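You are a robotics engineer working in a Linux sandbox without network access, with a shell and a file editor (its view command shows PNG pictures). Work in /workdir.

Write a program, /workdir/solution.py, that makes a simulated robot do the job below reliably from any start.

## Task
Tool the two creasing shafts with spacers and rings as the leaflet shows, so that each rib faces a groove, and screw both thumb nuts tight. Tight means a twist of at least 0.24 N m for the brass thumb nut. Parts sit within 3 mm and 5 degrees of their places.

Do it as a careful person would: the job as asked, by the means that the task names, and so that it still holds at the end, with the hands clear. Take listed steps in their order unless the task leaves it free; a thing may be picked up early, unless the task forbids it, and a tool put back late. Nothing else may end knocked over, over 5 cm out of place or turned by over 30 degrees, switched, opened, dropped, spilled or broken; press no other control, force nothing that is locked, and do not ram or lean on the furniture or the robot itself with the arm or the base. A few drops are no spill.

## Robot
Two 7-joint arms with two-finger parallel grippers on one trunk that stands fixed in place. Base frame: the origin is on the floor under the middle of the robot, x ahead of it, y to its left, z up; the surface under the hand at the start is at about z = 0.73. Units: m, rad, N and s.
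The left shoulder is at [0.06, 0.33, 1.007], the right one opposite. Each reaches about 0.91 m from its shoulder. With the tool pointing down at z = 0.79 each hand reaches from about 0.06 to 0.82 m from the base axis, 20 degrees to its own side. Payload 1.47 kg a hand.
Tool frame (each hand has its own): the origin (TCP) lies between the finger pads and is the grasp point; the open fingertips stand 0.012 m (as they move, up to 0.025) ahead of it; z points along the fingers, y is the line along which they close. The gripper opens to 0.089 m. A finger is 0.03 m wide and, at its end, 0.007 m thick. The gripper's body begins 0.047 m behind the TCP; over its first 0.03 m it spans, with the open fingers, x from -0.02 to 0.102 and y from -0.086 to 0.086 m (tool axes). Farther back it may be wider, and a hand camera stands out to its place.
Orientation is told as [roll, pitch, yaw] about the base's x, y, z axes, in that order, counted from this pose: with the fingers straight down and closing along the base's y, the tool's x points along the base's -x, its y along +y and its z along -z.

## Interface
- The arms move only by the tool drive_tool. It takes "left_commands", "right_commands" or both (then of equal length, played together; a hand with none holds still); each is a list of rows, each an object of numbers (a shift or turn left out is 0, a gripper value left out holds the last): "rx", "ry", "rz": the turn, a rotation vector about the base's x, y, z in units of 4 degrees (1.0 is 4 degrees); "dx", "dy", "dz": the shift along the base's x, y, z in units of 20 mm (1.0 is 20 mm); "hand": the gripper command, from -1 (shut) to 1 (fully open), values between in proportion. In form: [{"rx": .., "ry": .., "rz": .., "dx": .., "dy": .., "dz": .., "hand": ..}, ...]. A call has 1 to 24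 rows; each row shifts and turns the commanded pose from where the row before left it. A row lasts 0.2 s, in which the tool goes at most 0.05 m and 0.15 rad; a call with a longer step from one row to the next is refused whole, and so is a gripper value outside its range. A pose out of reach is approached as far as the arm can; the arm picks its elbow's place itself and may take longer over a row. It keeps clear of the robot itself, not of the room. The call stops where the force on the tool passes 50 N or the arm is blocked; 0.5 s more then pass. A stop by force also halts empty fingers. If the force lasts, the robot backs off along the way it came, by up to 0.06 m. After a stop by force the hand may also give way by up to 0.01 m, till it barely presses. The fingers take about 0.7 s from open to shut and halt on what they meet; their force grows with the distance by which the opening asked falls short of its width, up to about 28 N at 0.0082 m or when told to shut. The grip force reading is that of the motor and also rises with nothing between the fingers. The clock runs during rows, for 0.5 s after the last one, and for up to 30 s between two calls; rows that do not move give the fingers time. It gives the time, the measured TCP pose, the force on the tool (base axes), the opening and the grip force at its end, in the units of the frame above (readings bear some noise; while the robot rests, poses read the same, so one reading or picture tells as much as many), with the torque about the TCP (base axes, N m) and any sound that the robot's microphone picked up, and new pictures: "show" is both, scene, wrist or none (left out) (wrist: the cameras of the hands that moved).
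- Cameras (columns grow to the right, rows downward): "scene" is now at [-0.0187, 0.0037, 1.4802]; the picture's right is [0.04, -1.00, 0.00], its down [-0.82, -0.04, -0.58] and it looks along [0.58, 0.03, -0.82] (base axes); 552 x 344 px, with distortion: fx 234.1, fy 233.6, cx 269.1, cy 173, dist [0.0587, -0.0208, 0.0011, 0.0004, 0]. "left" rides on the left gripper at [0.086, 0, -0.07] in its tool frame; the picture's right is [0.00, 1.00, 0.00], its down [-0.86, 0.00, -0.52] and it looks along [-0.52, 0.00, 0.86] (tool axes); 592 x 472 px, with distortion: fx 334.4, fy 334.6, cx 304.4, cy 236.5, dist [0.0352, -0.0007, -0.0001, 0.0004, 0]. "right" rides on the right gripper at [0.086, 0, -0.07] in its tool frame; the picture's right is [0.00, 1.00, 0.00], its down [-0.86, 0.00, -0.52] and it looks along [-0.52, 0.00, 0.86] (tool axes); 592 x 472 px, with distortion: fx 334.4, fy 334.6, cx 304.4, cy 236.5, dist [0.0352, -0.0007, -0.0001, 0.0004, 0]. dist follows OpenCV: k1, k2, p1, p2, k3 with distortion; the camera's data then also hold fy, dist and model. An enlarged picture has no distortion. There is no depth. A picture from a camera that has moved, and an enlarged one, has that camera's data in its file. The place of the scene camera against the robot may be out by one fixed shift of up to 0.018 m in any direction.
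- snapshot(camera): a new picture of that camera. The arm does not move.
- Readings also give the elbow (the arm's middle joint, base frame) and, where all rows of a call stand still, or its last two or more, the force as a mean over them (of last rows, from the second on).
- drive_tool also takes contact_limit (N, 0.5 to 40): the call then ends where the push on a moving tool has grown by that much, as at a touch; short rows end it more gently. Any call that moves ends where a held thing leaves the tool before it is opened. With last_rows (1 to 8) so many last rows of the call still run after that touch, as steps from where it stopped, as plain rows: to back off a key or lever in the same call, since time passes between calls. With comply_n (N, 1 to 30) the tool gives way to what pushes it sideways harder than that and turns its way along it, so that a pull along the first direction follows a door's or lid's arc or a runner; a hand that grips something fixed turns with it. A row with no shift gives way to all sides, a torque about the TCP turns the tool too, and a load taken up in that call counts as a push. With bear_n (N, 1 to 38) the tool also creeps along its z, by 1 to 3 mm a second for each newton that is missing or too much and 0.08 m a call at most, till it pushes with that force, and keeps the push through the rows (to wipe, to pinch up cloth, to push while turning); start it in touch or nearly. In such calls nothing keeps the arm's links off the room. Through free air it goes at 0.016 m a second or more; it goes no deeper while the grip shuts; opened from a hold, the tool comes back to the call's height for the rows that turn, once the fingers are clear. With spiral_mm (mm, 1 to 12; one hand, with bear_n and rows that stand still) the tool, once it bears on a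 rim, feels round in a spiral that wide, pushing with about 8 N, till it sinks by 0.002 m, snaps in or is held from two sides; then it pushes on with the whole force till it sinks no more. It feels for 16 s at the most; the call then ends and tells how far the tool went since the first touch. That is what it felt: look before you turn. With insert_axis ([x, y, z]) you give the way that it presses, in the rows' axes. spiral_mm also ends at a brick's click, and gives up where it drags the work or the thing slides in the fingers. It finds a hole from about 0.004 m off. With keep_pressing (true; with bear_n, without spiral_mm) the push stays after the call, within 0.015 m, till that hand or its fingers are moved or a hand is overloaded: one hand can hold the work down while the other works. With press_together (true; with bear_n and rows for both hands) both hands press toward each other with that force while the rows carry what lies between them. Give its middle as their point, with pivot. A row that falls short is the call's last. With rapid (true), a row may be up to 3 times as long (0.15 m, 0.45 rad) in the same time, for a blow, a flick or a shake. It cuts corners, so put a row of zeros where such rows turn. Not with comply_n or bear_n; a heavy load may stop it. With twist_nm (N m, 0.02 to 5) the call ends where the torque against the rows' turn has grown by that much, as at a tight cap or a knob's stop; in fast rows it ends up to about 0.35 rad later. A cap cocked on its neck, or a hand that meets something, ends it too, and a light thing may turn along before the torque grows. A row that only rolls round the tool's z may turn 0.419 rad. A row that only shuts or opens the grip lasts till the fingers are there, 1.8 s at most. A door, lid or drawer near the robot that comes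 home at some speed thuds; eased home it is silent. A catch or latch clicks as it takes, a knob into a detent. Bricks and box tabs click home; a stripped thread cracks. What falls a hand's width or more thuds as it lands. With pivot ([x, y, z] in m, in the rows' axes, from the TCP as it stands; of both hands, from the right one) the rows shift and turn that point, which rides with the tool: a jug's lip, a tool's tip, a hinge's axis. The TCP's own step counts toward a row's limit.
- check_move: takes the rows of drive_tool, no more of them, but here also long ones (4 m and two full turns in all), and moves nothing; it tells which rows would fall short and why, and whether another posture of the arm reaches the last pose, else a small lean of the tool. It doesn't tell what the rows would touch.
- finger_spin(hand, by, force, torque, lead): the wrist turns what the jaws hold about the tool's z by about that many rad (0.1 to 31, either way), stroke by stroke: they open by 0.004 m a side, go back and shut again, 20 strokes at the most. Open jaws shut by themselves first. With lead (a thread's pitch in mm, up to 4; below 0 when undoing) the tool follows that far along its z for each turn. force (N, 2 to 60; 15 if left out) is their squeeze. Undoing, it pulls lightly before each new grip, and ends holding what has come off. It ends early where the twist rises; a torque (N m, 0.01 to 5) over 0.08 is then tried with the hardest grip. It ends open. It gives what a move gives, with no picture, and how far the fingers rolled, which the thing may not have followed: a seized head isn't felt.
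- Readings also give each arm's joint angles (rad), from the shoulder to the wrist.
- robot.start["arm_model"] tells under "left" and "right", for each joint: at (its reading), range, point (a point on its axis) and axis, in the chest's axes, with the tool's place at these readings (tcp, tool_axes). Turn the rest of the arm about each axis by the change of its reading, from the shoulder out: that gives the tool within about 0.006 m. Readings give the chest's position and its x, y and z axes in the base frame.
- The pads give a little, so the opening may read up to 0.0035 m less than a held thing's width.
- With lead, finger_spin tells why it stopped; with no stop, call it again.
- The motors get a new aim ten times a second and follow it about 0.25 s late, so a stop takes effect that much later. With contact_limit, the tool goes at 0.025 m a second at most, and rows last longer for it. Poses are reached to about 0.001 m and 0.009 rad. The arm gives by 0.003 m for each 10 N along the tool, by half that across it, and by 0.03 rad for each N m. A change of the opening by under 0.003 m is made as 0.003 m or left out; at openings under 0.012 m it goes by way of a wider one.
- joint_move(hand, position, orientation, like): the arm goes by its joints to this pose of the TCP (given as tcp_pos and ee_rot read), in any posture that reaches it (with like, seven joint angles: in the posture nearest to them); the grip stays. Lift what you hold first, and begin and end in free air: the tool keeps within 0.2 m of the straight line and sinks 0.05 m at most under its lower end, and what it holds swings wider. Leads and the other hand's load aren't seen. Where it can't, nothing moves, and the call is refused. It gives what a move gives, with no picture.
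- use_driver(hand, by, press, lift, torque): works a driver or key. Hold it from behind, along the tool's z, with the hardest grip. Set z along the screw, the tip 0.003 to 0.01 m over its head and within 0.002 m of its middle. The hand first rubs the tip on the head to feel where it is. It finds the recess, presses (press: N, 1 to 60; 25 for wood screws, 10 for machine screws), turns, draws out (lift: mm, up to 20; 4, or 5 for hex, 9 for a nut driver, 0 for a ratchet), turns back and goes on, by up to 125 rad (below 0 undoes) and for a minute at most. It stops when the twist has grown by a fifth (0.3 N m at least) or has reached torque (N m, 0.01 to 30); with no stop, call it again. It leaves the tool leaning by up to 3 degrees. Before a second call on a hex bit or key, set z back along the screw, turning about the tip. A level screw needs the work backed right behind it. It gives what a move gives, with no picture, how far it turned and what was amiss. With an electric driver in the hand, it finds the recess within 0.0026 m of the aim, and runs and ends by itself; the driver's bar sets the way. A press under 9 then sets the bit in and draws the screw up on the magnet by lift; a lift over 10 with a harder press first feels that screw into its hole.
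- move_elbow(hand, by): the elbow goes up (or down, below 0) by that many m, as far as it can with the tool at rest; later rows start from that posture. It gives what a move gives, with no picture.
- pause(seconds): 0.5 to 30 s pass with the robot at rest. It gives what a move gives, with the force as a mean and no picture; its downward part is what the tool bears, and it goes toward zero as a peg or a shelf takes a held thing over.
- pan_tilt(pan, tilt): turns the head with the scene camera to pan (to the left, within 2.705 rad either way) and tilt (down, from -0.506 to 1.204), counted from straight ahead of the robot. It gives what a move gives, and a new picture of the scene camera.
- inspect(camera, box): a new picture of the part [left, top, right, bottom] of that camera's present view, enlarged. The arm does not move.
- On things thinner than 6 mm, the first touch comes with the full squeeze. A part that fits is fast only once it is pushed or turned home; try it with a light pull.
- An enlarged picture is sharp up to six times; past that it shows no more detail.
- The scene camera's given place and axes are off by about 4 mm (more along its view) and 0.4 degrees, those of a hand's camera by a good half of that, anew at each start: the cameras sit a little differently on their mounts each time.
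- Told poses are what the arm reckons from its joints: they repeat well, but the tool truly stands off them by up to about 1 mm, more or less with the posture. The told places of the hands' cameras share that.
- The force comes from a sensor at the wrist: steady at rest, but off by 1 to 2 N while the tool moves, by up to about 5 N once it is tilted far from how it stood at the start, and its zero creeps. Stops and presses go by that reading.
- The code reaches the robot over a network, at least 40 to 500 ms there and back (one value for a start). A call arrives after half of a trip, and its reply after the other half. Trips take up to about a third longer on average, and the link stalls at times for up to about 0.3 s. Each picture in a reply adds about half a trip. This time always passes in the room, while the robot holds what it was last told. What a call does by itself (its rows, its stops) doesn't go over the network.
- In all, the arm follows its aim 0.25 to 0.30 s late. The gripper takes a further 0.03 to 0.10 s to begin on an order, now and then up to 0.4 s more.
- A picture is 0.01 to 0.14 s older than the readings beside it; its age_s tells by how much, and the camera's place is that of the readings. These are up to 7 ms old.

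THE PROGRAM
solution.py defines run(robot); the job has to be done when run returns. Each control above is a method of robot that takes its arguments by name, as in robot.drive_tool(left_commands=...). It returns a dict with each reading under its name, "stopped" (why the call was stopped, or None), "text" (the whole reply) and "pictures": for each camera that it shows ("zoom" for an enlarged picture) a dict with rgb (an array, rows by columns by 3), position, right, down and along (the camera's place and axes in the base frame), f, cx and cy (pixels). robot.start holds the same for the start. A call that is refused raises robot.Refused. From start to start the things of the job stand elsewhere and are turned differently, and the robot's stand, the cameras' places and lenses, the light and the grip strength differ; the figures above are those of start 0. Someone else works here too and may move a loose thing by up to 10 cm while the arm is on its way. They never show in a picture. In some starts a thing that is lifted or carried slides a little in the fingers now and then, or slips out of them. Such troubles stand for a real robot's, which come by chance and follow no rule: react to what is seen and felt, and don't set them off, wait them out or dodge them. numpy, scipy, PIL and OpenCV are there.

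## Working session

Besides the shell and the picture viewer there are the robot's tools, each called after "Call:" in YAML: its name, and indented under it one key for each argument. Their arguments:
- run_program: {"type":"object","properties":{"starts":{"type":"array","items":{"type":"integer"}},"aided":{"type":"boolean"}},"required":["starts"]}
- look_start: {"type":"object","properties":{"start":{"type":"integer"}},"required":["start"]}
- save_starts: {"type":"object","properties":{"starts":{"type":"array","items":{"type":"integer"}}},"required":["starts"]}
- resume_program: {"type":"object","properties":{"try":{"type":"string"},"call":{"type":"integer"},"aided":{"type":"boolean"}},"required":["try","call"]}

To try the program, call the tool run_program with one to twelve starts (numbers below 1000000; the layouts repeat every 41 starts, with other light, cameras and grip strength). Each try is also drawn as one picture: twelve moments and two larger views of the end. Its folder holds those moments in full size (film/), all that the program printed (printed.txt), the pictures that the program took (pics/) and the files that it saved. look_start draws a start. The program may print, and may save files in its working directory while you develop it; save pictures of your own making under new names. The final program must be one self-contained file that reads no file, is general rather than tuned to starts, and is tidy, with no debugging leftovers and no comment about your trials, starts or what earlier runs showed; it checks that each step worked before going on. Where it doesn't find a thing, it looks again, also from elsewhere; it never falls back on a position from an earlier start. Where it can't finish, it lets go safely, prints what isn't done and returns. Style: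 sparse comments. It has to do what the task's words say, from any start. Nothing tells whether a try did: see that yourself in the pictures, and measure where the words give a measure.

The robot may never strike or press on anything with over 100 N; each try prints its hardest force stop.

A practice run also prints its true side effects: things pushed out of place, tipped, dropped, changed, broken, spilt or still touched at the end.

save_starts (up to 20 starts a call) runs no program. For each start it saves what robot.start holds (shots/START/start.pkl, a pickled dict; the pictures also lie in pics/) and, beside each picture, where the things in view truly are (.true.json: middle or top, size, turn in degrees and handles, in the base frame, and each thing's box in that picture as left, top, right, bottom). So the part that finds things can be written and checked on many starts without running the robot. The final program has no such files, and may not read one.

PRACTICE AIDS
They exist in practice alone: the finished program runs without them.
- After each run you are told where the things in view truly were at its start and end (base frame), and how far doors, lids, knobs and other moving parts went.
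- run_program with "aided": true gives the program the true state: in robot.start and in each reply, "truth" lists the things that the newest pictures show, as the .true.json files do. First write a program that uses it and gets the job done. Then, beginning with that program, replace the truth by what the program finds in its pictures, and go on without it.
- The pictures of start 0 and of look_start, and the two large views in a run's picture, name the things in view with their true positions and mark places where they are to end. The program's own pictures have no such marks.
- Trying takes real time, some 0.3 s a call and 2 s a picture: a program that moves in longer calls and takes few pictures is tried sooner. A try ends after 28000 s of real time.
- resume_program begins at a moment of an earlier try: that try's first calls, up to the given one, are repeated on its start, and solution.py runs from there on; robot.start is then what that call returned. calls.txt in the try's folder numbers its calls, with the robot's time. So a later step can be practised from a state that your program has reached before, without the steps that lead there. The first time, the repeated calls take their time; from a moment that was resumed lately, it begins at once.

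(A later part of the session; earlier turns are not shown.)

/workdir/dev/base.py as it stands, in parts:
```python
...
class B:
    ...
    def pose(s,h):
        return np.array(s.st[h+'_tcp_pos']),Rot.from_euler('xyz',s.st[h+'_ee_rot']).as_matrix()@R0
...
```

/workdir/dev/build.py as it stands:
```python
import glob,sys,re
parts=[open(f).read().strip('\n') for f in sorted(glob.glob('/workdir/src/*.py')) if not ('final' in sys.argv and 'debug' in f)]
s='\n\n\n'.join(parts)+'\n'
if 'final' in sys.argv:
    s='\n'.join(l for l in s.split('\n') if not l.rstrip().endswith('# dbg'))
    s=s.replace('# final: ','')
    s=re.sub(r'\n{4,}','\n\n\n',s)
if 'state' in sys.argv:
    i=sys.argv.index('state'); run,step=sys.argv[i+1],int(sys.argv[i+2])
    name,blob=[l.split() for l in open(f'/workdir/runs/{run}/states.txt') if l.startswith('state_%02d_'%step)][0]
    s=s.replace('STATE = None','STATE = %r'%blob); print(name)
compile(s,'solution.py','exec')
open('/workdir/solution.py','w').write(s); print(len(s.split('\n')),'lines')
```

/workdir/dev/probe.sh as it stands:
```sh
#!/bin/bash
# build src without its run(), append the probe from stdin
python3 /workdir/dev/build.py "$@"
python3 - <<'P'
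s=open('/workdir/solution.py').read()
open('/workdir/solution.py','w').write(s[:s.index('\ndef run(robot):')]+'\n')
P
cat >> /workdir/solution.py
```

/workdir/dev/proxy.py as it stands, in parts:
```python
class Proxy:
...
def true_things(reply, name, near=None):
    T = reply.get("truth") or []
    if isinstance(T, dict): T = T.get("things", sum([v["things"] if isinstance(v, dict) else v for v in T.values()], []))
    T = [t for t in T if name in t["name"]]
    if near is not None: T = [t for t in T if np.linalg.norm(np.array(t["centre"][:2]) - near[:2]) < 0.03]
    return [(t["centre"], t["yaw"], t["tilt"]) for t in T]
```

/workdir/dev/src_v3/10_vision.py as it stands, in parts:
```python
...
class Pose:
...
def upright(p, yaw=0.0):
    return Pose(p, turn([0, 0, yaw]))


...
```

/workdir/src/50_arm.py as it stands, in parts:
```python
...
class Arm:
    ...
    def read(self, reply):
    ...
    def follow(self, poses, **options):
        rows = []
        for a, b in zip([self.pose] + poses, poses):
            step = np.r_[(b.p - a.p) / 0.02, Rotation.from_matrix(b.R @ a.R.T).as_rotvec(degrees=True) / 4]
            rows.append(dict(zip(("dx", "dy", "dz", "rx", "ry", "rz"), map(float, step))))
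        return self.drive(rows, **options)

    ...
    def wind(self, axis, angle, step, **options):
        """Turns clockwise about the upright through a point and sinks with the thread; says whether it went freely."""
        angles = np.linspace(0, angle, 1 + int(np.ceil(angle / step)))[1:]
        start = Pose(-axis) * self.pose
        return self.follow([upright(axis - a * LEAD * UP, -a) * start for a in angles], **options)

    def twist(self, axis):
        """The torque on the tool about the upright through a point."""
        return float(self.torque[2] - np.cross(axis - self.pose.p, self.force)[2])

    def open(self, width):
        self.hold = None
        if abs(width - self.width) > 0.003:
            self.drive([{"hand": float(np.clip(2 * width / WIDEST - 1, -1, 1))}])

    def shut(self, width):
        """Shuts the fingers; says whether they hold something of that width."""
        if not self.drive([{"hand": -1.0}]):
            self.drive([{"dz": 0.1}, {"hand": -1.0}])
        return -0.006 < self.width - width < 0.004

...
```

Call:
run_program:
  starts: [11,39,22,36,18,10,17,33]
  aided: true

```text
start 11: the program ran to its end; ended at 1545 s after 975 calls; force stops 0; side effects: none; picture: runs/026_start11/film.png
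truly, at the start (base frame, m): creasing shaft stand middle [0.608, 0.056, 0.813], turned 180.0 degrees; red spacer middle [0.75, 0.292, 0.742], turned 8.0 degrees; rib ring middle [0.486, 0.148, 0.743], turned 174.0 degrees; green spacer middle [0.467, 0.41, 0.751], turned -34.0 degrees; rib ring middle [0.704, 0.354, 0.743], turned -85.0 degrees; blue spacer middle [0.591, 0.204, 0.746], turned 17.0 degrees; rib ring middle [0.424, 0.32, 0.743], turned 176.0 degrees; red spacer middle [0.439, 0.221, 0.742], turned -163.0 degrees; red spacer middle [0.423, -0.08, 0.742], turned 143.0 degrees; groove ring middle [0.729, -0.309, 0.743], turned 69.0 degrees; green spacer middle [0.452, -0.317, 0.751], turned -84.0 degrees; groove ring middle [0.611, -0.193, 0.743], turned 67.0 degrees; blue spacer middle [0.648, -0.344, 0.746], turned -28.0 degrees; groove ring middle [0.684, -0.07, 0.743], turned 115.0 degrees; red spacer middle [0.423, -0.162, 0.742], turned 77.0 degrees; brass thumb nut middle [0.604, 0.383, 0.744], turned 178.0 degrees
truly, at the end (base frame, m): creasing shaft stand middle [0.608, 0.056, 0.813], turned 180.0 degrees; red spacer middle [0.546, 0.056, 0.866], turned -12.0 degrees; rib ring middle [0.67, 0.055, 0.853], turned -178.0 degrees; green spacer middle [0.67, 0.054, 0.797], turned -90.0 degrees; rib ring middle [0.669, 0.055, 0.819], turned -179.0 degrees; blue spacer middle [0.67, 0.055, 0.836], turned -33.0 degrees; rib ring middle [0.669, 0.056, 0.775], turned 180.0 degrees; red spacer middle [0.546, 0.056, 0.762], turned -164.0 degrees; red spacer middle [0.67, 0.055, 0.762], turned 154.0 degrees; groove ring middle [0.546, 0.056, 0.853], turned 168.0 degrees; green spacer middle [0.546, 0.055, 0.797], turned -87.0 degrees; groove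 ring middle [0.546, 0.056, 0.775], turned 177.0 degrees; blue spacer middle [0.546, 0.056, 0.836], turned -34.0 degrees; groove ring middle [0.546, 0.056, 0.819], turned 171.0 degrees; red spacer middle [0.67, 0.055, 0.866], turned 22.0 degrees; brass thumb nut middle [0.546, 0.056, 0.879], turned 171.0 degrees
Stopped: the nut on the groove shaft does not get tight. Not done: thumb nut on the groove shaft, thumb nut on the rib shaft

start 39: the program ran to its end; ended at 1380 s after 932 calls; force stops 0; side effects: none; picture: runs/026_start39/film.png
truly, at the start (base frame, m): creasing shaft stand middle [0.681, 0.113, 0.813], turned 137.0 degrees; red spacer middle [0.777, 0.398, 0.742], turned 53.0 degrees; rib ring middle [0.496, 0.23, 0.743], turned 15.0 degrees; green spacer middle [0.563, 0.366, 0.751], turned -138.0 degrees; rib ring middle [0.693, 0.318, 0.743], turned -78.0 degrees; blue spacer middle [0.613, 0.281, 0.746], turned -87.0 degrees; rib ring middle [0.595, 0.464, 0.743], turned 12.0 degrees; red spacer middle [0.459, 0.391, 0.742], turned -101.0 degrees; red spacer middle [0.604, -0.044, 0.742], turned 39.0 degrees; groove ring middle [0.717, -0.15, 0.743], turned -114.0 degrees; green spacer middle [0.768, -0.047, 0.751], turned -88.0 degrees; groove ring middle [0.478, -0.188, 0.743], turned -115.0 degrees; blue spacer middle [0.606, -0.249, 0.746], turned -175.0 degrees; groove ring middle [0.468, -0.05, 0.743], turned -88.0 degrees; red spacer middle [0.791, -0.174, 0.742], turned 148.0 degrees; brass thumb nut middle [0.708, 0.441, 0.744], turned 120.0 degrees
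truly, at the end (base frame, m): creasing shaft stand middle [0.681, 0.113, 0.813], turned 137.0 degrees; red spacer middle [0.726, 0.071, 0.866], turned 19.0 degrees; rib ring middle [0.726, 0.071, 0.819], turned 138.0 degrees; green spacer middle [0.726, 0.071, 0.797], turned -153.0 degrees; rib ring middle [0.726, 0.071, 0.775], turned 139.0 degrees; blue spacer middle [0.726, 0.071, 0.836], turned -90.0 degrees; rib ring middle [0.726, 0.071, 0.853], turned 139.0 degrees; red spacer middle [0.635, 0.155, 0.762], turned -93.0 degrees; groove ring middle [0.636, 0.156, 0.853], turned 126.0 degrees; green spacer middle [0.636, 0.156, 0.797], turned -98.0 degrees; groove ring middle [0.636, 0.156, 0.819], turned 131.0 degrees; blue spacer middle [0.636, 0.156, 0.836], turned 176.0 degrees; groove ring middle [0.636, 0.156, 0.775], turned 134.0 degrees; red spacer middle [0.636, 0.156, 0.866], turned 130.0 degrees; brass thumb nut middle [0.636, 0.156, 0.879], turned 90.0 degrees; brass thumb nut middle [0.515, -0.269, 0.744], turned -50.0 degrees
Stopped: the nut on the groove shaft does not get tight. Not done: thumb nut on the groove shaft, thumb nut on the rib shaft

start 22: the program ran to its end; ended at 1764 s after 952 calls; force stops 0; side effects: none; picture: runs/026_start22/film.png
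truly, at the start (base frame, m): creasing shaft stand middle [0.578, -0.029, 0.813], turned -27.0 degrees; red spacer middle [0.697, 0.201, 0.742], turned 81.0 degrees; rib ring middle [0.442, 0.146, 0.743], turned -115.0 degrees; green spacer middle [0.486, 0.239, 0.751], turned -9.0 degrees; rib ring middle [0.683, 0.125, 0.743], turned -146.0 degrees; blue spacer middle [0.71, 0.258, 0.746], turned 92.0 degrees; rib ring middle [0.469, 0.371, 0.743], turned -80.0 degrees; red spacer middle [0.604, 0.186, 0.742], turned -109.0 degrees; red spacer middle [0.594, -0.18, 0.742], turned -54.0 degrees; groove ring middle [0.664, -0.296, 0.743], turned -70.0 degrees; green spacer middle [0.418, -0.278, 0.751], turned 27.0 degrees; groove ring middle [0.492, -0.18, 0.743], turned -35.0 degrees; blue spacer middle [0.66, -0.379, 0.746], turned -118.0 degrees; groove ring middle [0.558, -0.325, 0.743], turned 63.0 degrees; red spacer middle [0.736, -0.257, 0.742], turned -89.0 degrees; brass thumb nut middle [0.581, 0.132, 0.744], turned -87.0 degrees
truly, at the end (base frame, m): creasing shaft stand middle [0.578, -0.029, 0.813], turned -27.0 degrees; red spacer middle [0.633, -0.057, 0.866], turned 91.0 degrees; rib ring middle [0.523, -0.001, 0.775], turned -24.0 degrees; green spacer middle [0.634, -0.056, 0.797], turned -24.0 degrees; rib ring middle [0.522, -0.001, 0.819], turned -27.0 degrees; blue spacer middle [0.523, -0.001, 0.836], turned 90.0 degrees; rib ring middle [0.523, -0.001, 0.853], turned -27.0 degrees; red spacer middle [0.523, -0.001, 0.866], turned -109.0 degrees; groove ring middle [0.634, -0.057, 0.819], turned -31.0 degrees; green spacer middle [0.523, -0.001, 0.797], turned 28.0 degrees; groove ring middle [0.634, -0.057, 0.775], turned -29.0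 degrees; blue spacer middle [0.633, -0.057, 0.836], turned -123.0 degrees; groove ring middle [0.633, -0.057, 0.853], turned -36.0 degrees; brass thumb nut middle [0.633, -0.057, 0.879], turned -129.0 degrees; brass thumb nut middle [0.492, -0.34, 0.744], turned -90.0 degrees; folded red t-shirt middle [0.581, -0.525, 0.761], turned -89.0 degrees
Stopped: the nut on the groove shaft does not get tight. Not done: thumb nut on the groove shaft, thumb nut on the rib shaft

start 36: the program ran to its end; ended at 2610 s after 1376 calls; force stops 0; side effects: none; picture: runs/026_start36/film.png
truly, at the start (base frame, m): creasing shaft stand middle [0.564, 0.01, 0.813], turned -53.0 degrees; red spacer middle [0.596, 0.385, 0.742], turned 92.0 degrees; rib ring middle [0.393, 0.224, 0.743], turned 84.0 degrees; green spacer middle [0.516, 0.393, 0.751], turned -29.0 degrees; rib ring middle [0.549, 0.238, 0.743], turned -22.0 degrees; blue spacer middle [0.688, 0.298, 0.746], turned 30.0 degrees; rib ring middle [0.653, 0.224, 0.743], turned 23.0 degrees; red spacer middle [0.619, 0.318, 0.742], turned -177.0 degrees; red spacer middle [0.384, 0.053, 0.742], turned -88.0 degrees; groove ring middle [0.678, -0.317, 0.743], turned -145.0 degrees; green spacer middle [0.412, -0.057, 0.751], turned -47.0 degrees; groove ring middle [0.381, -0.28, 0.743], turned 18.0 degrees; blue spacer middle [0.597, -0.348, 0.746], turned 85.0 degrees; groove ring middle [0.419, -0.191, 0.743], turned -70.0 degrees; red spacer middle [0.623, -0.228, 0.742], turned 2.0 degrees; brass thumb nut middle [0.404, 0.326, 0.744], turned -168.0 degrees
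truly, at the end (base frame, m): creasing shaft stand middle [0.564, 0.01, 0.813], turned -53.0 degrees; red spacer middle [0.527, 0.06, 0.866], turned 73.0 degrees; rib ring middle [0.527, 0.06, 0.775], turned -55.0 degrees; green spacer middle [0.602, -0.039, 0.797], turned -25.0 degrees; rib ring middle [0.527, 0.06, 0.819], turned -61.0 degrees; blue spacer middle [0.527, 0.06, 0.836], turned 17.0 degrees; rib ring middle [0.527, 0.059, 0.853], turned -65.0 degrees; red spacer middle [0.601, -0.04, 0.762], turned -176.0 degrees; groove ring middle [0.601, -0.04, 0.853], turned -60.0 degrees; green spacer middle [0.527, 0.059, 0.797], turned -67.0 degrees; groove ring middle [0.602, -0.04, 0.819], turned -57.0 degrees; blue spacer middle [0.602, -0.039, 0.836], turned 76.0 degrees; groove ring middle [0.602, -0.04, 0.775], turned -55.0 degrees; red spacer middle [0.602, -0.039, 0.866], turned -9.0 degrees; brass thumb nut middle [0.527, 0.06, 0.879], turned 168.0 degrees; brass thumb nut middle [0.602, -0.039, 0.879], turned 177.0 degrees
Stopped: the nut on the rib shaft does not get tight. Not done: thumb nut on the rib shaft

start 18: the program ran to its end; ended at 1510 s after 981 calls; force stops 0; side effects: none; picture: runs/026_start18/film.png
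truly, at the start (base frame, m): creasing shaft stand middle [0.398, -0.036, 0.813], turned 157.0 degrees; red spacer middle [0.559, 0.124, 0.742], turned 127.0 degrees; rib ring middle [0.408, 0.186, 0.743], turned -32.0 degrees; green spacer middle [0.441, 0.281, 0.751], turned 0.0 degrees; rib ring middle [0.482, 0.145, 0.743], turned 100.0 degrees; blue spacer middle [0.5, 0.295, 0.746], turned -19.0 degrees; rib ring middle [0.592, 0.218, 0.743], turned -51.0 degrees; red spacer middle [0.249, 0.174, 0.742], turned -68.0 degrees; red spacer middle [0.45, -0.197, 0.742], turned 119.0 degrees; groove ring middle [0.537, -0.347, 0.743], turned -68.0 degrees; green spacer middle [0.394, -0.383, 0.751], turned -65.0 degrees; groove ring middle [0.315, -0.233, 0.743], turned 140.0 degrees; blue spacer middle [0.274, -0.392, 0.746], turned 39.0 degrees; groove ring middle [0.428, -0.307, 0.743], turned -129.0 degrees; red spacer middle [0.566, -0.21, 0.742], turned 49.0 degrees; brass thumb nut middle [0.281, 0.313, 0.744], turned 175.0 degrees
truly, at the end (base frame, m): creasing shaft stand middle [0.398, -0.036, 0.813], turned 157.0 degrees; red spacer middle [0.341, -0.013, 0.762], turned 120.0 degrees; rib ring middle [0.455, -0.06, 0.819], turned 157.0 degrees; green spacer middle [0.341, -0.013, 0.797], turned -8.0 degrees; rib ring middle [0.455, -0.06, 0.775], turned 157.0 degrees; blue spacer middle [0.455, -0.061, 0.836], turned -22.0 degrees; rib ring middle [0.456, -0.061, 0.853], turned 159.0 degrees; red spacer middle [0.456, -0.06, 0.866], turned -79.0 degrees; red spacer middle [0.456, -0.061, 0.762], turned 115.0 degrees; groove ring middle [0.341, -0.012, 0.853], turned 145.0 degrees; green spacer middle [0.456, -0.06, 0.797], turned -75.0 degrees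; groove ring middle [0.342, -0.012, 0.775], turned 153.0 degrees; blue spacer middle [0.342, -0.012, 0.836], turned 28.0 degrees; groove ring middle [0.342, -0.012, 0.819], turned 150.0 degrees; red spacer middle [0.341, -0.012, 0.866], turned 29.0 degrees; brass thumb nut middle [0.281, 0.313, 0.744], turned 175.0 degrees
Stopped: the nut on the groove shaft does not get tight. Not done: thumb nut on the groove shaft, thumb nut on the rib shaft

start 10: the program ran to its end; ended at 1397 s after 948 calls; force stops 0; side effects: none; picture: runs/026_start10/film.png
truly, at the start (base frame, m): creasing shaft stand middle [0.435, -0.088, 0.813], turned 170.0 degrees; red spacer middle [0.301, 0.357, 0.741], turned 169.0 degrees; rib ring middle [0.398, 0.114, 0.743], turned 85.0 degrees; green spacer middle [0.498, 0.139, 0.751], turned -151.0 degrees; rib ring middle [0.57, 0.144, 0.743], turned -17.0 degrees; blue spacer middle [0.556, 0.315, 0.746], turned -127.0 degrees; rib ring middle [0.326, 0.154, 0.743], turned -80.0 degrees; red spacer middle [0.395, 0.237, 0.742], turned -4.0 degrees; red spacer middle [0.506, -0.282, 0.742], turned -175.0 degrees; groove ring middle [0.37, -0.312, 0.743], turned 169.0 degrees; green spacer middle [0.444, -0.315, 0.751], turned -139.0 degrees; groove ring middle [0.573, -0.306, 0.743], turned -121.0 degrees; blue spacer middle [0.334, -0.422, 0.746], turned 74.0 degrees; groove ring middle [0.287, -0.329, 0.743], turned -29.0 degrees; red spacer middle [0.503, -0.351, 0.742], turned 178.0 degrees; brass thumb nut middle [0.412, 0.327, 0.744], turned -109.0 degrees
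truly, at the end (base frame, m): creasing shaft stand middle [0.435, -0.088, 0.813], turned 170.0 degrees; red spacer middle [0.374, -0.077, 0.866], turned 177.0 degrees; rib ring middle [0.496, -0.099, 0.775], turned 169.0 degrees; green spacer middle [0.374, -0.077, 0.797], turned -149.0 degrees; rib ring middle [0.496, -0.099, 0.853], turned 172.0 degrees; blue spacer middle [0.496, -0.099, 0.836], turned -125.0 degrees; rib ring middle [0.496, -0.099, 0.819], turned 171.0 degrees; red spacer middle [0.496, -0.099, 0.762], turned -29.0 degrees; red spacer middle [0.374, -0.076, 0.762], turned -174.0 degrees; groove ring middle [0.374, -0.077, 0.775], turned 166.0 degrees; green spacer middle [0.496, -0.099, 0.797], turned -150.0 degrees; groove ring middle [0.374, -0.076, 0.819], turned 165.0 degrees; blue spacer middle [0.374, -0.076, 0.836], turned 58.0 degrees; groove ring middle [0.374, -0.076, 0.853], turned 159.0 degrees; red spacer middle [0.496, -0.099, 0.866], turned 174.0 degrees; brass thumb nut middle [0.374, -0.077, 0.879], turned -133.0 degrees
Stopped: the nut on the groove shaft does not get tight. Not done: thumb nut on the groove shaft, thumb nut on the rib shaft

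start 17: the program ran to its end; ended at 1515 s after 1025 calls; force stops 0; side effects: none; picture: runs/026_start17/film.png
truly, at the start (base frame, m): creasing shaft stand middle [0.424, -0.113, 0.813], turned 0.0 degrees; red spacer middle [0.248, -0.065, 0.742], turned 0.0 degrees; rib ring middle [0.245, -0.003, 0.743], turned 12.0 degrees; green spacer middle [0.316, 0.212, 0.748], turned -58.0 degrees; rib ring middle [0.315, -0.01, 0.743], turned 76.0 degrees; blue spacer middle [0.465, -0.009, 0.746], turned 18.0 degrees; rib ring middle [0.246, 0.157, 0.743], turned -166.0 degrees; red spacer middle [0.538, 0.08, 0.742], turned 31.0 degrees; red spacer middle [0.494, -0.237, 0.742], turned 127.0 degrees; groove ring middle [0.286, -0.214, 0.743], turned 131.0 degrees; green spacer middle [0.52, -0.424, 0.751], turned 55.0 degrees; blue spacer middle [0.403, -0.56, 0.746], turned -31.0 degrees; groove ring middle [0.479, -0.359, 0.743], turned -93.0 degrees; red spacer middle [0.215, -0.139, 0.742], turned -97.0 degrees; brass thumb nut middle [0.421, 0.11, 0.744], turned 44.0 degrees; creaser leaflet middle [0.661, -0.205, 0.869], turned -91.0 degrees
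truly, at the end (base frame, m): creasing shaft stand middle [0.424, -0.113, 0.813], turned -1.0 degrees; rib ring middle [0.362, -0.112, 0.775], turned 3.0 degrees; green spacer middle [0.485, -0.114, 0.797], turned -72.0 degrees; rib ring middle [0.362, -0.112, 0.819], turned 0.0 degrees; blue spacer middle [0.361, -0.113, 0.836], turned 15.0 degrees; rib ring middle [0.362, -0.112, 0.853], turned 1.0 degrees; red spacer middle [0.361, -0.112, 0.866], turned 129.0 degrees; groove ring middle [0.486, -0.114, 0.819], turned -7.0 degrees; green spacer middle [0.362, -0.112, 0.797], turned 102.0 degrees; groove ring middle [0.486, -0.114, 0.853], turned -12.0 degrees; groove ring middle [0.485, -0.114, 0.775], turned -6.0 degrees; red spacer middle [0.486, -0.114, 0.866], turned -113.0 degrees; brass thumb nut middle [0.486, -0.114, 0.879], turned -19.0 degrees; brass thumb nut middle [0.237, -0.581, 0.744], turned 57.0 degrees; folded red t-shirt middle [0.381, -0.725, 0.761], turned -89.0 degrees; folded red t-shirt middle [0.38, -0.733, 0.74], turned -91.0 degrees
Stopped: the nut on the groove shaft does not get tight. Not done: thumb nut on the groove shaft, thumb nut on the rib shaft

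start 33: the program ran to its end; ended at 1913 s after 938 calls; force stops 0; side effects: none; picture: runs/026_start33/film.png
truly, at the start (base frame, m): creasing shaft stand middle [0.595, 0.05, 0.813], turned -61.0 degrees; red spacer middle [0.462, 0.195, 0.742], turned 170.0 degrees; rib ring middle [0.441, 0.261, 0.743], turned 49.0 degrees; green spacer middle [0.674, 0.386, 0.751], turned 71.0 degrees; rib ring middle [0.533, 0.318, 0.743], turned 55.0 degrees; blue spacer middle [0.375, 0.407, 0.746], turned -155.0 degrees; rib ring middle [0.537, 0.422, 0.743], turned 145.0 degrees; red spacer middle [0.69, 0.31, 0.742], turned -51.0 degrees; red spacer middle [0.382, -0.26, 0.742], turned -56.0 degrees; groove ring middle [0.454, -0.232, 0.743], turned 119.0 degrees; green spacer middle [0.671, -0.289, 0.751], turned 103.0 degrees; groove ring middle [0.441, -0.037, 0.743], turned 74.0 degrees; blue spacer middle [0.424, -0.321, 0.746], turned -41.0 degrees; groove ring middle [0.665, -0.125, 0.743], turned 170.0 degrees; red spacer middle [0.443, 0.095, 0.742], turned -43.0 degrees; brass thumb nut middle [0.375, 0.31, 0.744], turned 179.0 degrees
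truly, at the end (base frame, m): creasing shaft stand middle [0.595, 0.05, 0.813], turned -62.0 degrees; rib ring middle [0.565, 0.104, 0.819], turned -61.0 degrees; green spacer middle [0.566, 0.104, 0.797], turned 71.0 degrees; rib ring middle [0.566, 0.104, 0.853], turned -60.0 degrees; blue spacer middle [0.624, -0.005, 0.836], turned -170.0 degrees; rib ring middle [0.565, 0.104, 0.775], turned -60.0 degrees; red spacer middle [0.625, -0.005, 0.866], turned -130.0 degrees; red spacer middle [0.565, 0.104, 0.866], turned -56.0 degrees; groove ring middle [0.624, -0.005, 0.819], turned -70.0 degrees; green spacer middle [0.624, -0.005, 0.797], turned 105.0 degrees; groove ring middle [0.625, -0.005, 0.775], turned -65.0 degrees; blue spacer middle [0.566, 0.105, 0.836], turned -76.0 degrees; groove ring middle [0.624, -0.005, 0.853], turned -74.0 degrees; brass thumb nut middle [0.625, -0.005, 0.879], turned 145.0 degrees; brass thumb nut middle [0.584, -0.308, 0.744], turned -178.0 degrees; folded red t-shirt middle [0.531, -0.475, 0.761], turned -89.0 degrees
Stopped: the nut on the groove shaft does not get tight. Not done: thumb nut on the groove shaft, thumb nut on the rib shaft
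```

```bash
cd /workdir; awk '/^strokes/{n++} n==1' runs/026_start11/log.txt | grep -v YAW | cut -c1-150 | sed -n 14,70p
```

```text
  turned 32.4 1.0 -0.04 [ 0.4 -0.5 -2.3] 854.1
  grip [0.  0.1 0. ] 0.0357
  turned 37.8 0.0 0.02 [-0.3  0.  -1.4] 888.0
  grip [-2.6  0.4  0.7] 0.0357
  stop left [0.5459 0.0554 0.9001] [-0.5  0.7 -0.3] [-0.14  0.06 -0.03] 0.0357 ['stopped in row 3 (left hand): the torque grew by the amount asked; th
    tighten -0.04 2.149 [-0.5  0.7 -0.3] 0.0357
    tighten 0.27 1.971 [ 0.   0.3 -0.4] 0.035
  stop left [0.5457 0.0555 0.9001] [ 1.8  0.4 -0.2] [-0.09  0.16  0.02] 0.035 ['stopped in row 4 (left hand): the torque grew by the amount asked; the
    tighten 0.01 1.957 [ 1.8  0.4 -0.2] 0.035
  stop left [0.5457 0.0555 0.9001] [ 1.5  0.  -0.2] [-0.09  0.13  0.1 ] 0.035 ['stopped in row 4 (left hand): the torque grew by the amount asked; the
    tighten 0.09 1.953 [ 1.5  0.  -0.2] 0.035
  stop left [0.5457 0.0555 0.9001] [ 0.7  0.6 -0.1] [-0.13 -0.14  0.06] 0.035 ['stopped in row 4 (left hand): the torque grew by the amount asked; the
    tighten 0.05 1.95 [ 0.7  0.6 -0.1] 0.035
  stop left [0.5457 0.0555 0.9001] [-0.6  0.9  1. ] [-0.05  0.25 -0.06] 0.035 ['stopped in row 3 (left hand): the torque grew by the amount asked; the
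    tighten -0.07 1.948 [-0.6  0.9  1. ] 0.035
  stop left [0.5457 0.0556 0.9001] [ 0.9  0.8 -0.2] [-0.08  0.25  0.02] 0.035 ['stopped in row 4 (left hand): the torque grew by the amount asked; the
    tighten 0.01 1.938 [ 0.9  0.8 -0.2] 0.035
  stop left [0.5457 0.0556 0.9001] [-1.3  1.2  0.6] [-0.11 -0.03 -0.1 ] 0.035 ['stopped in row 3 (left hand): the torque grew by the amount asked; the
    tighten -0.11 1.938 [-1.3  1.2  0.6] 0.035
  stop left [0.5456 0.0556 0.9001] [ 0.4  0.7 -0.2] [-0.11 -0.2   0.06] 0.035 ['stopped in row 5 (left hand): the torque grew by the amount asked; the
    tighten 0.05 1.924 [ 0.4  0.7 -0.2] 0.035
  stop left [0.5456 0.0556 0.9001] [-0.7  1.2  0.8] [-0.08  0.2  -0.05] 0.035 ['stopped in row 3 (left hand): the torque grew by the amount asked; the
    tighten -0.06 1.924 [-0.7  1.2  0.8] 0.035
  stop left [0.5456 0.0557 0.9001] [ 1.3  0.3 -0.3] [-0.07  0.09 -0.02] 0.035 ['stopped in row 4 (left hand): the torque grew by the amount asked; the
    tighten -0.03 1.918 [ 1.3  0.3 -0.3] 0.035
  stop left [0.5456 0.0557 0.9001] [-0.9  1.   0.8] [-0.06  0.18 -0.04] 0.035 ['stopped in row 4 (left hand): the torque grew by the amount asked; the
    tighten -0.05 1.916 [-0.9  1.   0.8] 0.035
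  stop left [0.5456 0.0557 0.9001] [-0.6  0.9  0.9] [-0.05  0.25 -0.03] 0.035 ['stopped in row 4 (left hand): the torque grew by the amount asked; the
  turned 38.8 0.0 -0.04 [-0.8  0.2  1.2] 921.0
  grip [ 0.3 -0.2 -0.5] 0.0361
  stop left [0.5454 0.0559 0.8992] [ 0.   0.9 -0.7] [-0.11  0.05 -0.03] 0.0361 ['stopped in row 2 (left hand): the torque grew by the amount asked; th
    tighten -0.03 2.172 [ 0.   0.9 -0.7] 0.0361
    tighten 0.08 1.986 [-0.2  0.3 -0.6] 0.035
  stop left [0.5453 0.0563 0.8992] [-0.2  0.5 -0.3] [-0.09 -0.01  0.  ] 0.035 ['stopped in row 5 (left hand): the torque grew by the amount asked; the
    tighten -0.0 1.959 [-0.2  0.5 -0.3] 0.035
  stop left [0.5453 0.0563 0.8992] [-0.3  0.8  0.2] [-0.06  0.16  0.04] 0.035 ['stopped in row 4 (left hand): the torque grew by the amount asked; the
    tighten 0.04 1.947 [-0.3  0.8  0.2] 0.035
  stop left [0.5453 0.0564 0.8992] [ 1.2  0.1 -0.3] [-0.1   0.07  0.06] 0.035 ['stopped in row 4 (left hand): the torque grew by the amount asked; the
    tighten 0.059 1.941 [ 1.2  0.1 -0.3] 0.035
  stop left [0.5453 0.0564 0.8992] [ 0.4  0.7 -0.2] [-0.1   0.24  0.01] 0.035 ['stopped in row 4 (left hand): the torque grew by the amount asked; the
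    tighten 0.009 1.936 [ 0.4  0.7 -0.2] 0.035
  stop left [0.5453 0.0564 0.8992] [-0.4  0.7  0. ] [-0.06 -0.04 -0.04] 0.035 ['stopped in row 4 (left hand): the torque grew by the amount asked; the
    tighten -0.04 1.931 [-0.4  0.7  0. ] 0.035
  stop left [0.5453 0.0564 0.8992] [-1.2  1.3  0.5] [-0.09 -0.1  -0.02] 0.035 ['stopped in row 4 (left hand): the torque grew by the amount asked; the
    tighten -0.02 1.928 [-1.2  1.3  0.5] 0.035
  stop left [0.5455 0.0562 0.8992] [ 0.7  0.1 -0.2] [-0.04 -0.21  0.02] 0.035 ['stopped in row 3 (left hand): the torque grew by the amount asked; the
    tighten 0.019 1.924 [ 0.7  0.1 -0.2] 0.035
  stop left [0.5455 0.0562 0.8992] [ 0.8  0.1 -0.3] [-0.04 -0.2  -0.01] 0.035 ['stopped in row 3 (left hand): the torque grew by the amount asked; the
    tighten -0.011 1.922 [ 0.8  0.1 -0.3] 0.035
  stop left [0.5455 0.0562 0.8992] [ 1.1  0.4 -0.1] [-0.1   0.28  0.11] 0.035 ['stopped in row 4 (left hand): the torque grew by the amount asked; the
    tighten 0.109 1.915 [ 1.1  0.4 -0.1] 0.035
  stop left [0.5455 0.0562 0.8992] [-0.3  0.9  0.6] [-0.09  0.3   0.03] 0.035 ['stopped in row 4 (left hand): the torque grew by the amount asked; the
    tighten 0.03 1.913 [-0.3  0.9  0.6] 0.035
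  stop left [0.5455 0.0563 0.8992] [0.6 0.4 0. ] [-0.06  0.33  0.06] 0.035 ['stopped in row 3 (left hand): the torque grew by the amount asked; the co
  turned 39.8 0.0 0.059 [ 0.7 -0.3  0.1] 950.7
  grip [-1.9 -0.2  0.7] 0.0361
  stop left [0.5462 0.0551 0.8999] [-0.4 -0.1 -0.1] [ 0.    0.05 -0.03] 0.0361 ['stopped in row 2 (left hand): the torque grew by the amount asked; th
```

```bash
cd /workdir && for s in 11 39 22 36 18 10 17 33; do echo == $s; awk '/^strokes/{exit} /^square|squeezed|ASTRAY|LOST|refused|  stop/{print substr($0,1,170)} /seated (rib|groove)/{print "   ",$2,$4,$5,$(NF-1)}' runs/026_start$s/log.txt | grep -v "has grown\|has left\|grew" ; done | head -90
```

```text
== 11
  stop left [ 0.4872 -0.046   0.7597] [-0.1  0.1  0.3] [-0.02 -0.01 -0.01] 0.0 ['stopped in row 13 (left hand): the force on the tool changed by as much as was asked; the
  stop left [0.4385 0.2211 0.8961] [0.2 0.2 0. ] [-0.02  0.03 -0.01] 0.0 ['stopped in row 5 (left hand): the held thing left the tool; the commanded pose is now the measu
LOST
  stop right [ 0.5868 -0.1216  0.9566] [ 0.6  0.1 -1. ] [-0.02  0.1   0.  ] 0.0 ['heard: thud', 'stopped in row 5 (right hand): the held thing left the tool; the commande
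LOST
    groove 0.95 0.95 -1.2
square right 1.05 -0.25 4.6
  squeezed 0.0445 [-2.3 -0.1  0. ] [ 0.24 -0.15  0.21] [0.  0.2 0.2] [ 1.07  0.82 -0.24  2.21  0.42 -0.86  0.13] [ 0.67  0.7   0.    2.26  0.   -0.82  0.98]
    groove 0.92 0.92 -0.1
  stop left [0.6688 0.0569 0.8894] [-0.2  1.2 -1. ] [-0.01  0.   -0.02] 0.0445 ['stopped in row 9 (left hand): the force on the tool changed by as much as was asked; the 
    rib 0.99 0.99 0.3
    groove 0.97 0.97 0.4
    rib 0.98 0.98 1.7
    groove 0.97 0.97 2.2
    rib 0.97 0.97 2.2
  stop left [ 0.4222 -0.161   0.881 ] [-0.2  0.5 -0.4] [-0.08 -0.01  0.02] 0.0 ['stopped in row 5 (left hand): the held thing left the tool; the commanded pose is now the
LOST
  stop left [0.5452 0.056  0.9086] [ 1.4 -0.2 -0.4] [-0.07  0.04  0.01] 0.035 ['stopped in row 18 (left hand): the force on the tool changed by as much as was asked; the 
== 39
  stop left [0.5359 0.0015 0.7608] [-0.3  0.1  0.3] [ 0.   -0.04 -0.01] 0.0 ['stopped in row 13 (left hand): the force on the tool changed by as much as was asked; the co
    groove 0.96 0.96 0.9
    rib 0.95 0.95 5.4
square left 1.05 0.83 5.2
  squeezed 0.0444 [-0.7  2.2  0.6] [-0.04  0.02 -0.06] [-0.1  0.4  0.2] [ 1.15  1.1  -0.84  1.58 -0.81  0.37  2.01] [0.6  0.91 0.   1.64 0.   0.15 1.49]
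    rib 0.9 0.9 2.5
    groove 0.99 0.99 2.0
    rib 0.98 0.98 1.8
    groove 0.94 0.94 1.4
    rib 0.99 0.99 2.5
  stop left [0.6361 0.1549 0.917 ] [ 0.1  0.8 -0.8] [-0.1   0.04 -0.01] 0.036 ['stopped in row 11 (left hand): the force on the tool changed by as much as was asked; the 
  stop left [0.6358 0.1558 0.9092] [0.5 1.1 0.2] [-0.18  0.08  0.03] 0.036 ['stopped in row 17 (left hand): the force on the tool changed by as much as was asked; the com
== 22
  stop right [ 0.4862 -0.0935  0.7603] [-0.3  0.   0.8] [-0.03  0.   -0.01] 0.0 ['stopped in row 13 (right hand): the force on the tool changed by as much as was asked; t
    groove 0.93 0.81 2.3
    rib 0.93 0.93 3.8
square right 1.05 0.12 4.5
  squeezed 0.0444 [-0.2 -0.1  0.1] [-0.1  -0.07 -0.24] [-0.2  0.1 -0.3] [ 0.46  0.74  0.05  2.42 -0.22 -1.06 -0.04] [ 0.67  0.69  0.    2.43  0.   -1.02 -0.69]
    rib 0.93 0.93 3.0
    groove 0.97 0.82 3.1
    rib 0.87 0.87 -0.3
square left 1.05 -0.21 4.5
  squeezed 0.0444 [-0.3  0.1  0. ] [ 0.    0.06 -0.09] [ 0.2 -0.7  0.3] [ 0.1   0.62  0.39  2.47 -0.29 -0.89 -0.22] [ 0.62  0.52  0.    2.49  0.   -0.88 -0.77]
    rib 0.93 0.93 0.1
    groove 0.97 0.95 1.6
  stop left [ 0.5207 -0.0016  0.8906] [-2.4  0.4 -2.5] [0.05 0.08 0.01] 0.0444 ['stopped in row 9 (left hand): the force on the tool changed by as much as was asked; the 
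    rib 0.89 0.89 0.6
  stop left [ 0.6334 -0.0571  0.9104] [-0.1 -0.4  0. ] [ 0.02  0.03 -0.02] 0.0355 ['stopped in row 17 (left hand): the force on the tool changed by as much as was asked; 
== 36
  stop left [0.4407 0.0097 0.7603] [-0.4  0.6  1.2] [-0.06  0.03 -0.01] 0.0 ['stopped in row 12 (left hand): the force on the tool changed by as much as was asked; the co
    groove 0.95 0.95 6.2
square left 1.05 0.89 5.3
  squeezed 0.0448 [-0.8  2.4  0.5] [-0.05 -0.01 -0.03] [0.4 0.2 0.5] [ 1.53  1.   -0.89  1.8  -0.88  0.38  2.15] [0.87 0.79 0.   1.87 0.   0.12 1.55]
    groove 0.91 0.91 4.4
square right 1.05 -0.21 5.4
  squeezed 0.0445 [ 1.5 -2.5  0.1] [-0.01 -0.12  0.03] [ 0.5 -1.3  0.3] [ 0.88  0.8  -0.27  2.25  0.33 -0.87  0.16] [ 0.47  0.71  0.    2.28  0.   -0.87  0.88]
    groove 0.93 0.93 4.0
square right 1.05 0.58 5.7
  squeezed 0.0445 [-1.9  1.8 -0.1] [ 0.17 -0.1   0.02] [-0.6  0.6  0. ] [-0.76  1.43  1.38  2.1   0.95 -0.36 -2.4 ] [ 0.33  0.65  0.    2.22  0.   -0.42 -1.39]
    groove 0.92 0.92 2.6
    rib 0.98 0.98 3.8
square right 1.05 -0.41 4.8
  squeezed 0.0445 [-0.5 -2.3  0.3] [ 0.05 -0.1   0.04] [ 0.3 -1.2  0.1] [ 1.47  0.91 -0.56  2.23  0.61 -0.7   0.35] [ 0.77  0.65  0.    2.3   0.   -0.68  1.24]
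    rib 0.85 0.85 2.0
    rib 1.0 1.0 2.7
    groove 0.88 0.88 2.1
    rib 0.94 0.94 1.7
    groove 0.97 0.97 1.5
    rib 0.78 0.78 2.2
  stop right [ 0.6014 -0.04    0.9089] [ 0.3 -0.6  0.1] [-0.05  0.04 -0.01] 0.0361 ['stopped in row 17 (right hand): the force on the tool changed by as much as was asked
== 18
  stop right [0.3927 0.0708 0.7603] [0.  0.  0.2] [0.   0.   0.01] 0.0 ['stopped in row 12 (right hand): the force on the tool changed by as much as was asked; the comman
    groove 0.94 0.94 4.7
square right 1.05 -0.04 5.0
  squeezed 0.0444 [ 0.2 -0.1  0. ] [-0.27  0.11 -0.14] [ 0.4 -0.4 -0.5] [ 0.8   0.75  0.08  2.83  0.06 -1.49 -0.03] [ 0.6   0.64  0.    2.84  0.   -1.35  0.74]
    groove 0.94 0.94 2.1
    rib 0.92 0.92 -5.8
square right 1.05 0.21 4.6
  squeezed 0.0456 [-0.9 -1.2  0. ] [-0.21  0.14 -0.12] [-0.5 -0.3  0.1] [ 0.89  0.81 -0.5   2.63 -0.42 -1.4   0.27] [ 0.68  0.52  0.    2.72  0.   -1.14 -1.21]
    rib 0.77 0.77 -3.1
    rib 0.85 0.85 -3.3
    rib 0.93 0.93 -3.4
square right 1.05 1.0 5.4
  squeezed 0.0444 [0.4 0.2 0.3] [-0.21  0.15  0.3 ] [-0.4  0.3 -0.3] [ 0.52  0.44 -0.32  2.32  1.59  1.13 -2.67] [ 0.15  0.49  0.    2.44  0.    0.09 -1.73]
    rib 0.92 0.92 0.4
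    groove 0.96 0.96 4.8
square right 1.05 0.75 5.1
  squeezed 0.0444 [ 0.   0.3 -0.1] [-0.15  0.16  0.3 ] [ 0.3 -0.3 -0.5] [ 2.2  -0.51 -1.71  2.64  1.59  0.47 -2.73] [ 0.41  0.19  0.    2.81  0.   -0.2  -1.58]
    groove 0.93 0.93 3.0
    rib 0.9 0.9 -1.2
```

```bash
cd /workdir; cat dev/proxy.py; grep -n "" runs/026_start11/calls.txt | awk -F: '$1>=455 && $1<=600' | cut -c1-110 | awk '/8[4-9][0-9]\.[0-9]/' | head -30; grep -A3 "^strokes" runs/026_start11/log.txt; grep calibrated runs/026_start11/log.txt
```

```text
class Proxy:
    def __init__(self, robot):
        self._r = robot
        pics = {}
        for c in ("left", "right", "scene"):
            r = robot.snapshot(camera=c); pics[c] = r["pictures"][c]
        self.start = dict(robot.pause(seconds=0.5)); self.start["pictures"] = pics
    def __getattr__(self, k): return getattr(self._r, k)
def true_things(reply, name, near=None):
    T = reply.get("truth") or []
    if isinstance(T, dict): T = T.get("things", sum([v["things"] if isinstance(v, dict) else v for v in T.values()], []))
    T = [t for t in T if name in t["name"]]
    if near is not None: T = [t for t in T if np.linalg.norm(np.array(t["centre"][:2]) - near[:2]) < 0.03]
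    return [(t["centre"], t["yaw"], t["tilt"]) for t in T]
510:510 841.8 s drive_tool
511:511 842.7 s drive_tool
512:512 843.8 s drive_tool
513:513 849.6 s drive_tool
514:514 854.1 s drive_tool
515:515 856.0 s drive_tool
516:516 859.6 s drive_tool
517:517 860.6 s drive_tool
518:518 861.5 s drive_tool
519:519 863.1 s drive_tool
520:520 864.8 s drive_tool
521:521 870.3 s drive_tool
522:522 875.8 s drive_tool
523:523 882.1 s drive_tool
524:524 888.0 s drive_tool
525:525 889.9 s drive_tool
526:526 893.4 s drive_tool
527:527 894.3 s drive_tool
528:528 895.2 s drive_tool
529:529 896.1 s drive_tool
530:530 897.2 s drive_tool
531:531 898.3 s drive_tool
strokes left 0.0 2.18 5.4
  seated thumb nut 0.99 0.99 [ 0.6  0.6 -0.1]  742.7
  YAW after [('gro', 0.775, 2.1), ('gro', 0.819, 1.1), ('gro', 0.853, 2.1), ('rib', 0.775, 0.1), ('rib', 0.819, 2.1), ('rib', 0.853, 2.1)] mine None facet None 0.0524 [-0.1  0.4 -0.2] [-0.06 -0.01  0.01]
  grip [0.2 0.1 0.1] 0.0357
calibrated left [ 1.2 -1.9  0.9 -4.3 -0.2 -1.1] [0.6077 0.0556 0.755 ] -179.96 0.93
calibrated right [ 1.1 -0.1  0.1 -3.   1.8  1.1] [0.6072 0.0548 0.7554] 179.86 0.91
```

```bash
cd /workdir && (cat dev/proxy.py; cat <<'E'
def run(robot):
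    robot = Proxy(robot); arm = Arm(robot, "left"); axis = np.array([0.5456, 0.0556, 0.87])
    def state(tag):
        r = robot.snapshot(camera="left")
        t = sorted(true_things(r, "", axis), key=lambda q: -q[0][2])
        print(tag, "hand %.1f tw %.2f" % (np.degrees(arm.pose.yaw), arm.twist(axis) - idle), arm.width, "F", arm.force, "T", arm.torque, [round(q[1]) for q in t if abs(q[0][2]-0.813) > 0.001])
    idle = 0
    state("start"); arm.open(0.047)
    p = arm.pose
    for k in range(12): arm.follow([upright(axis, 0.4) * Pose(-axis) * arm.pose], rapid=True)
    idle = arm.twist(axis); state("back")
    for limit in (0.33, 0.33, 0.42):
        arm.shut(0.036); state("shut")
        for k in range(30):
            arm.wind(axis, 0.02, 0.02); state(" step")
            if arm.twist(axis) - idle > limit: break
        arm.read(robot.pause(seconds=3)); state(" held")
        arm.open(0.047); state("open")
    arm.read(robot.pause(seconds=30)); state("waited")
    arm.shut(0.036)
    for k in range(14):
        arm.follow([upright(axis, 0.02) * Pose(-axis) * arm.pose]); state(" undo")
    arm.open(0.047)
E
) | dev/probe.sh
```

```text
1922 lines
```

Call:
resume_program:
  try: "runs/026_start11"
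  call: 524
  aided: true

```text
start 11: the program ran to its end; ended at 1000 s after 123 calls; force stops 0; side effects: none; picture: runs/027_start11/film.png
truly, at the start (base frame, m): creasing shaft stand middle [0.608, 0.056, 0.813], turned 180.0 degrees; red spacer middle [0.75, 0.292, 0.742], turned 8.0 degrees; rib ring middle [0.486, 0.148, 0.743], turned 174.0 degrees; green spacer middle [0.467, 0.41, 0.751], turned -34.0 degrees; rib ring middle [0.704, 0.354, 0.743], turned -85.0 degrees; blue spacer middle [0.591, 0.204, 0.746], turned 17.0 degrees; rib ring middle [0.424, 0.32, 0.743], turned 176.0 degrees; red spacer middle [0.439, 0.221, 0.742], turned -163.0 degrees; red spacer middle [0.423, -0.08, 0.742], turned 143.0 degrees; groove ring middle [0.729, -0.309, 0.743], turned 69.0 degrees; green spacer middle [0.452, -0.317, 0.751], turned -84.0 degrees; groove ring middle [0.611, -0.193, 0.743], turned 67.0 degrees; blue spacer middle [0.648, -0.344, 0.746], turned -28.0 degrees; groove ring middle [0.684, -0.07, 0.743], turned 115.0 degrees; red spacer middle [0.423, -0.162, 0.742], turned 77.0 degrees; brass thumb nut middle [0.604, 0.383, 0.744], turned 178.0 degrees
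truly, at the end (base frame, m): creasing shaft stand middle [0.608, 0.055, 0.813], turned 180.0 degrees; red spacer middle [0.546, 0.055, 0.866], turned 4.0 degrees; rib ring middle [0.67, 0.055, 0.853], turned -179.0 degrees; green spacer middle [0.669, 0.055, 0.797], turned -95.0 degrees; rib ring middle [0.67, 0.056, 0.819], turned -178.0 degrees; blue spacer middle [0.669, 0.055, 0.836], turned -33.0 degrees; rib ring middle [0.669, 0.055, 0.775], turned -177.0 degrees; red spacer middle [0.669, 0.056, 0.762], turned 148.0 degrees; groove ring middle [0.546, 0.056, 0.853], turned 180.0 degrees; green spacer middle [0.545, 0.055, 0.797], turned -81.0 degrees; groove ring middle [0.546, 0.055, 0.775], turned -179.0 degrees; blue spacer middle [0.546, 0.056, 0.836], turned -24.0 degrees; groove ring middle [0.546, 0.055, 0.819], turned -180.0 degrees; red spacer middle [0.67, 0.055, 0.866], turned 22.0 degrees; brass thumb nut middle [0.546, 0.055, 0.88], turned -162.0 degrees; brass thumb nut middle [0.518, -0.354, 0.744], turned 147.0 degrees
 hand 79.7 tw 0.16 0.035 F [ 0.4  0.3 -0.1] T [0.06 0.32 0.17] [-174, 5, -180, -24, -180, -81, -178]
open hand 79.2 tw -0.01 0.0471 F [ 0.   0.5 -0.4] T [-0.06  0.03  0.  ] [-174, 5, -180, -24, -180, -81, -178]
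shut hand 79.2 tw 0.01 0.035 F [ 1.   0.  -0.4] T [-0.11  0.01  0.02] [-174, 5, -180, -24, -180, -81, -178]
 step hand 79.1 tw 0.41 0.035 F [-0.1  0.   0.1] T [0.02 0.2  0.42] [-174, 5, -180, -24, -180, -81, -178]
 step hand 77.8 tw 0.39 0.0353 F [-0.1  0.7  0.1] T [-0.06  0.17  0.4 ] [-174, 5, 180, -24, -180, -81, -178]
 step hand 76.7 tw 0.49 0.0353 F [-0.2  0.4 -0.4] T [-0.07  0.03  0.5 ] [-175, 4, 180, -24, -180, -81, -178]
 held hand 76.2 tw 0.24 0.0353 F [ 1.8  0.1 -0.6] T [-0.11  0.06  0.25] [-175, 4, 180, -24, -180, -81, -179]
open hand 75.7 tw -0.01 0.0467 F [ 0.   0.6 -0.6] T [-0.08  0.02  0.  ] [-175, 4, 180, -24, -180, -81, -179]
waited hand 75.7 tw -0.00 0.0467 F [-0.1  0.6 -0.5] T [-0.08  0.    0.01] [-175, 4, 180, -24, -180, -81, -179]
 undo hand 76.8 tw -0.02 0.0353 F [ 0.2  0.5 -0.3] T [-0.08  0.03 -0.01] [-175, 4, 180, -24, -180, -81, -179]
 undo hand 78.0 tw -0.00 0.0353 F [ 0.1  0.6 -0.4] T [-0.09  0.03  0.01] [-175, 4, 180, -24, -180, -81, -179]
 undo hand 79.1 tw -0.10 0.035 F [ 0.   1.  -0.2] T [-0.08  0.05 -0.09] [-174, 4, 180, -24, -180, -81, -179]
 undo hand 80.3 tw -0.05 0.035 F [ 1.2  0.1 -0.4] T [-0.01  0.21 -0.04] [-173, 4, 180, -24, -180, -81, -179]
 undo hand 81.4 tw -0.03 0.035 F [-1.2  1.2  0.9] T [-0.01  0.08 -0.02] [-172, 4, 180, -24, -180, -81, -179]
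 undo hand 82.6 tw -0.03 0.035 F [ 1.4 -0.1 -0.4] T [-0.14  0.   -0.02] [-171, 4, 180, -24, -180, -81, -179]
 undo hand 83.6 tw -0.03 0.035 F [ 1.2 -0.1 -0.5] T [-0.03  0.15 -0.02] [-170, 4, 180, -24, -180, -81, -179]
 undo hand 84.7 tw -0.04 0.035 F [ 1.5 -0.3 -0.6] T [-0.06  0.15 -0.03] [-169, 4, 180, -24, -180, -81, -179]
 undo hand 85.9 tw -0.03 0.035 F [ 1.4 -0.3 -0.5] T [-0.08  0.08 -0.02] [-168, 4, 180, -24, -180, -81, -179]
 undo hand 87.1 tw -0.03 0.035 F [ 0.8 -0.2 -0.2] T [ 0.    0.17 -0.02] [-167, 4, 180, -24, -180, -81, -179]
 undo hand 88.2 tw -0.03 0.035 F [ 1.5 -0.5 -0.4] T [-0.07  0.05 -0.02] [-166, 4, 180, -24, -180, -81, -179]
 undo hand 89.4 tw -0.01 0.035 F [-0.4  1.   0.1] T [-0.09  0.02  0.  ] [-164, 4, 180, -24, -180, -81, -179]
 undo hand 90.5 tw -0.02 0.035 F [-1.4  1.3  1. ] T [-0.05  0.01 -0.01] [-163, 4, 180, -24, -180, -81, -179]
 undo hand 91.9 tw -0.03 0.035 F [-1.   1.4  1. ] T [-0.06  0.06 -0.02] [-162, 4, 180, -24, -180, -81, -179]
```

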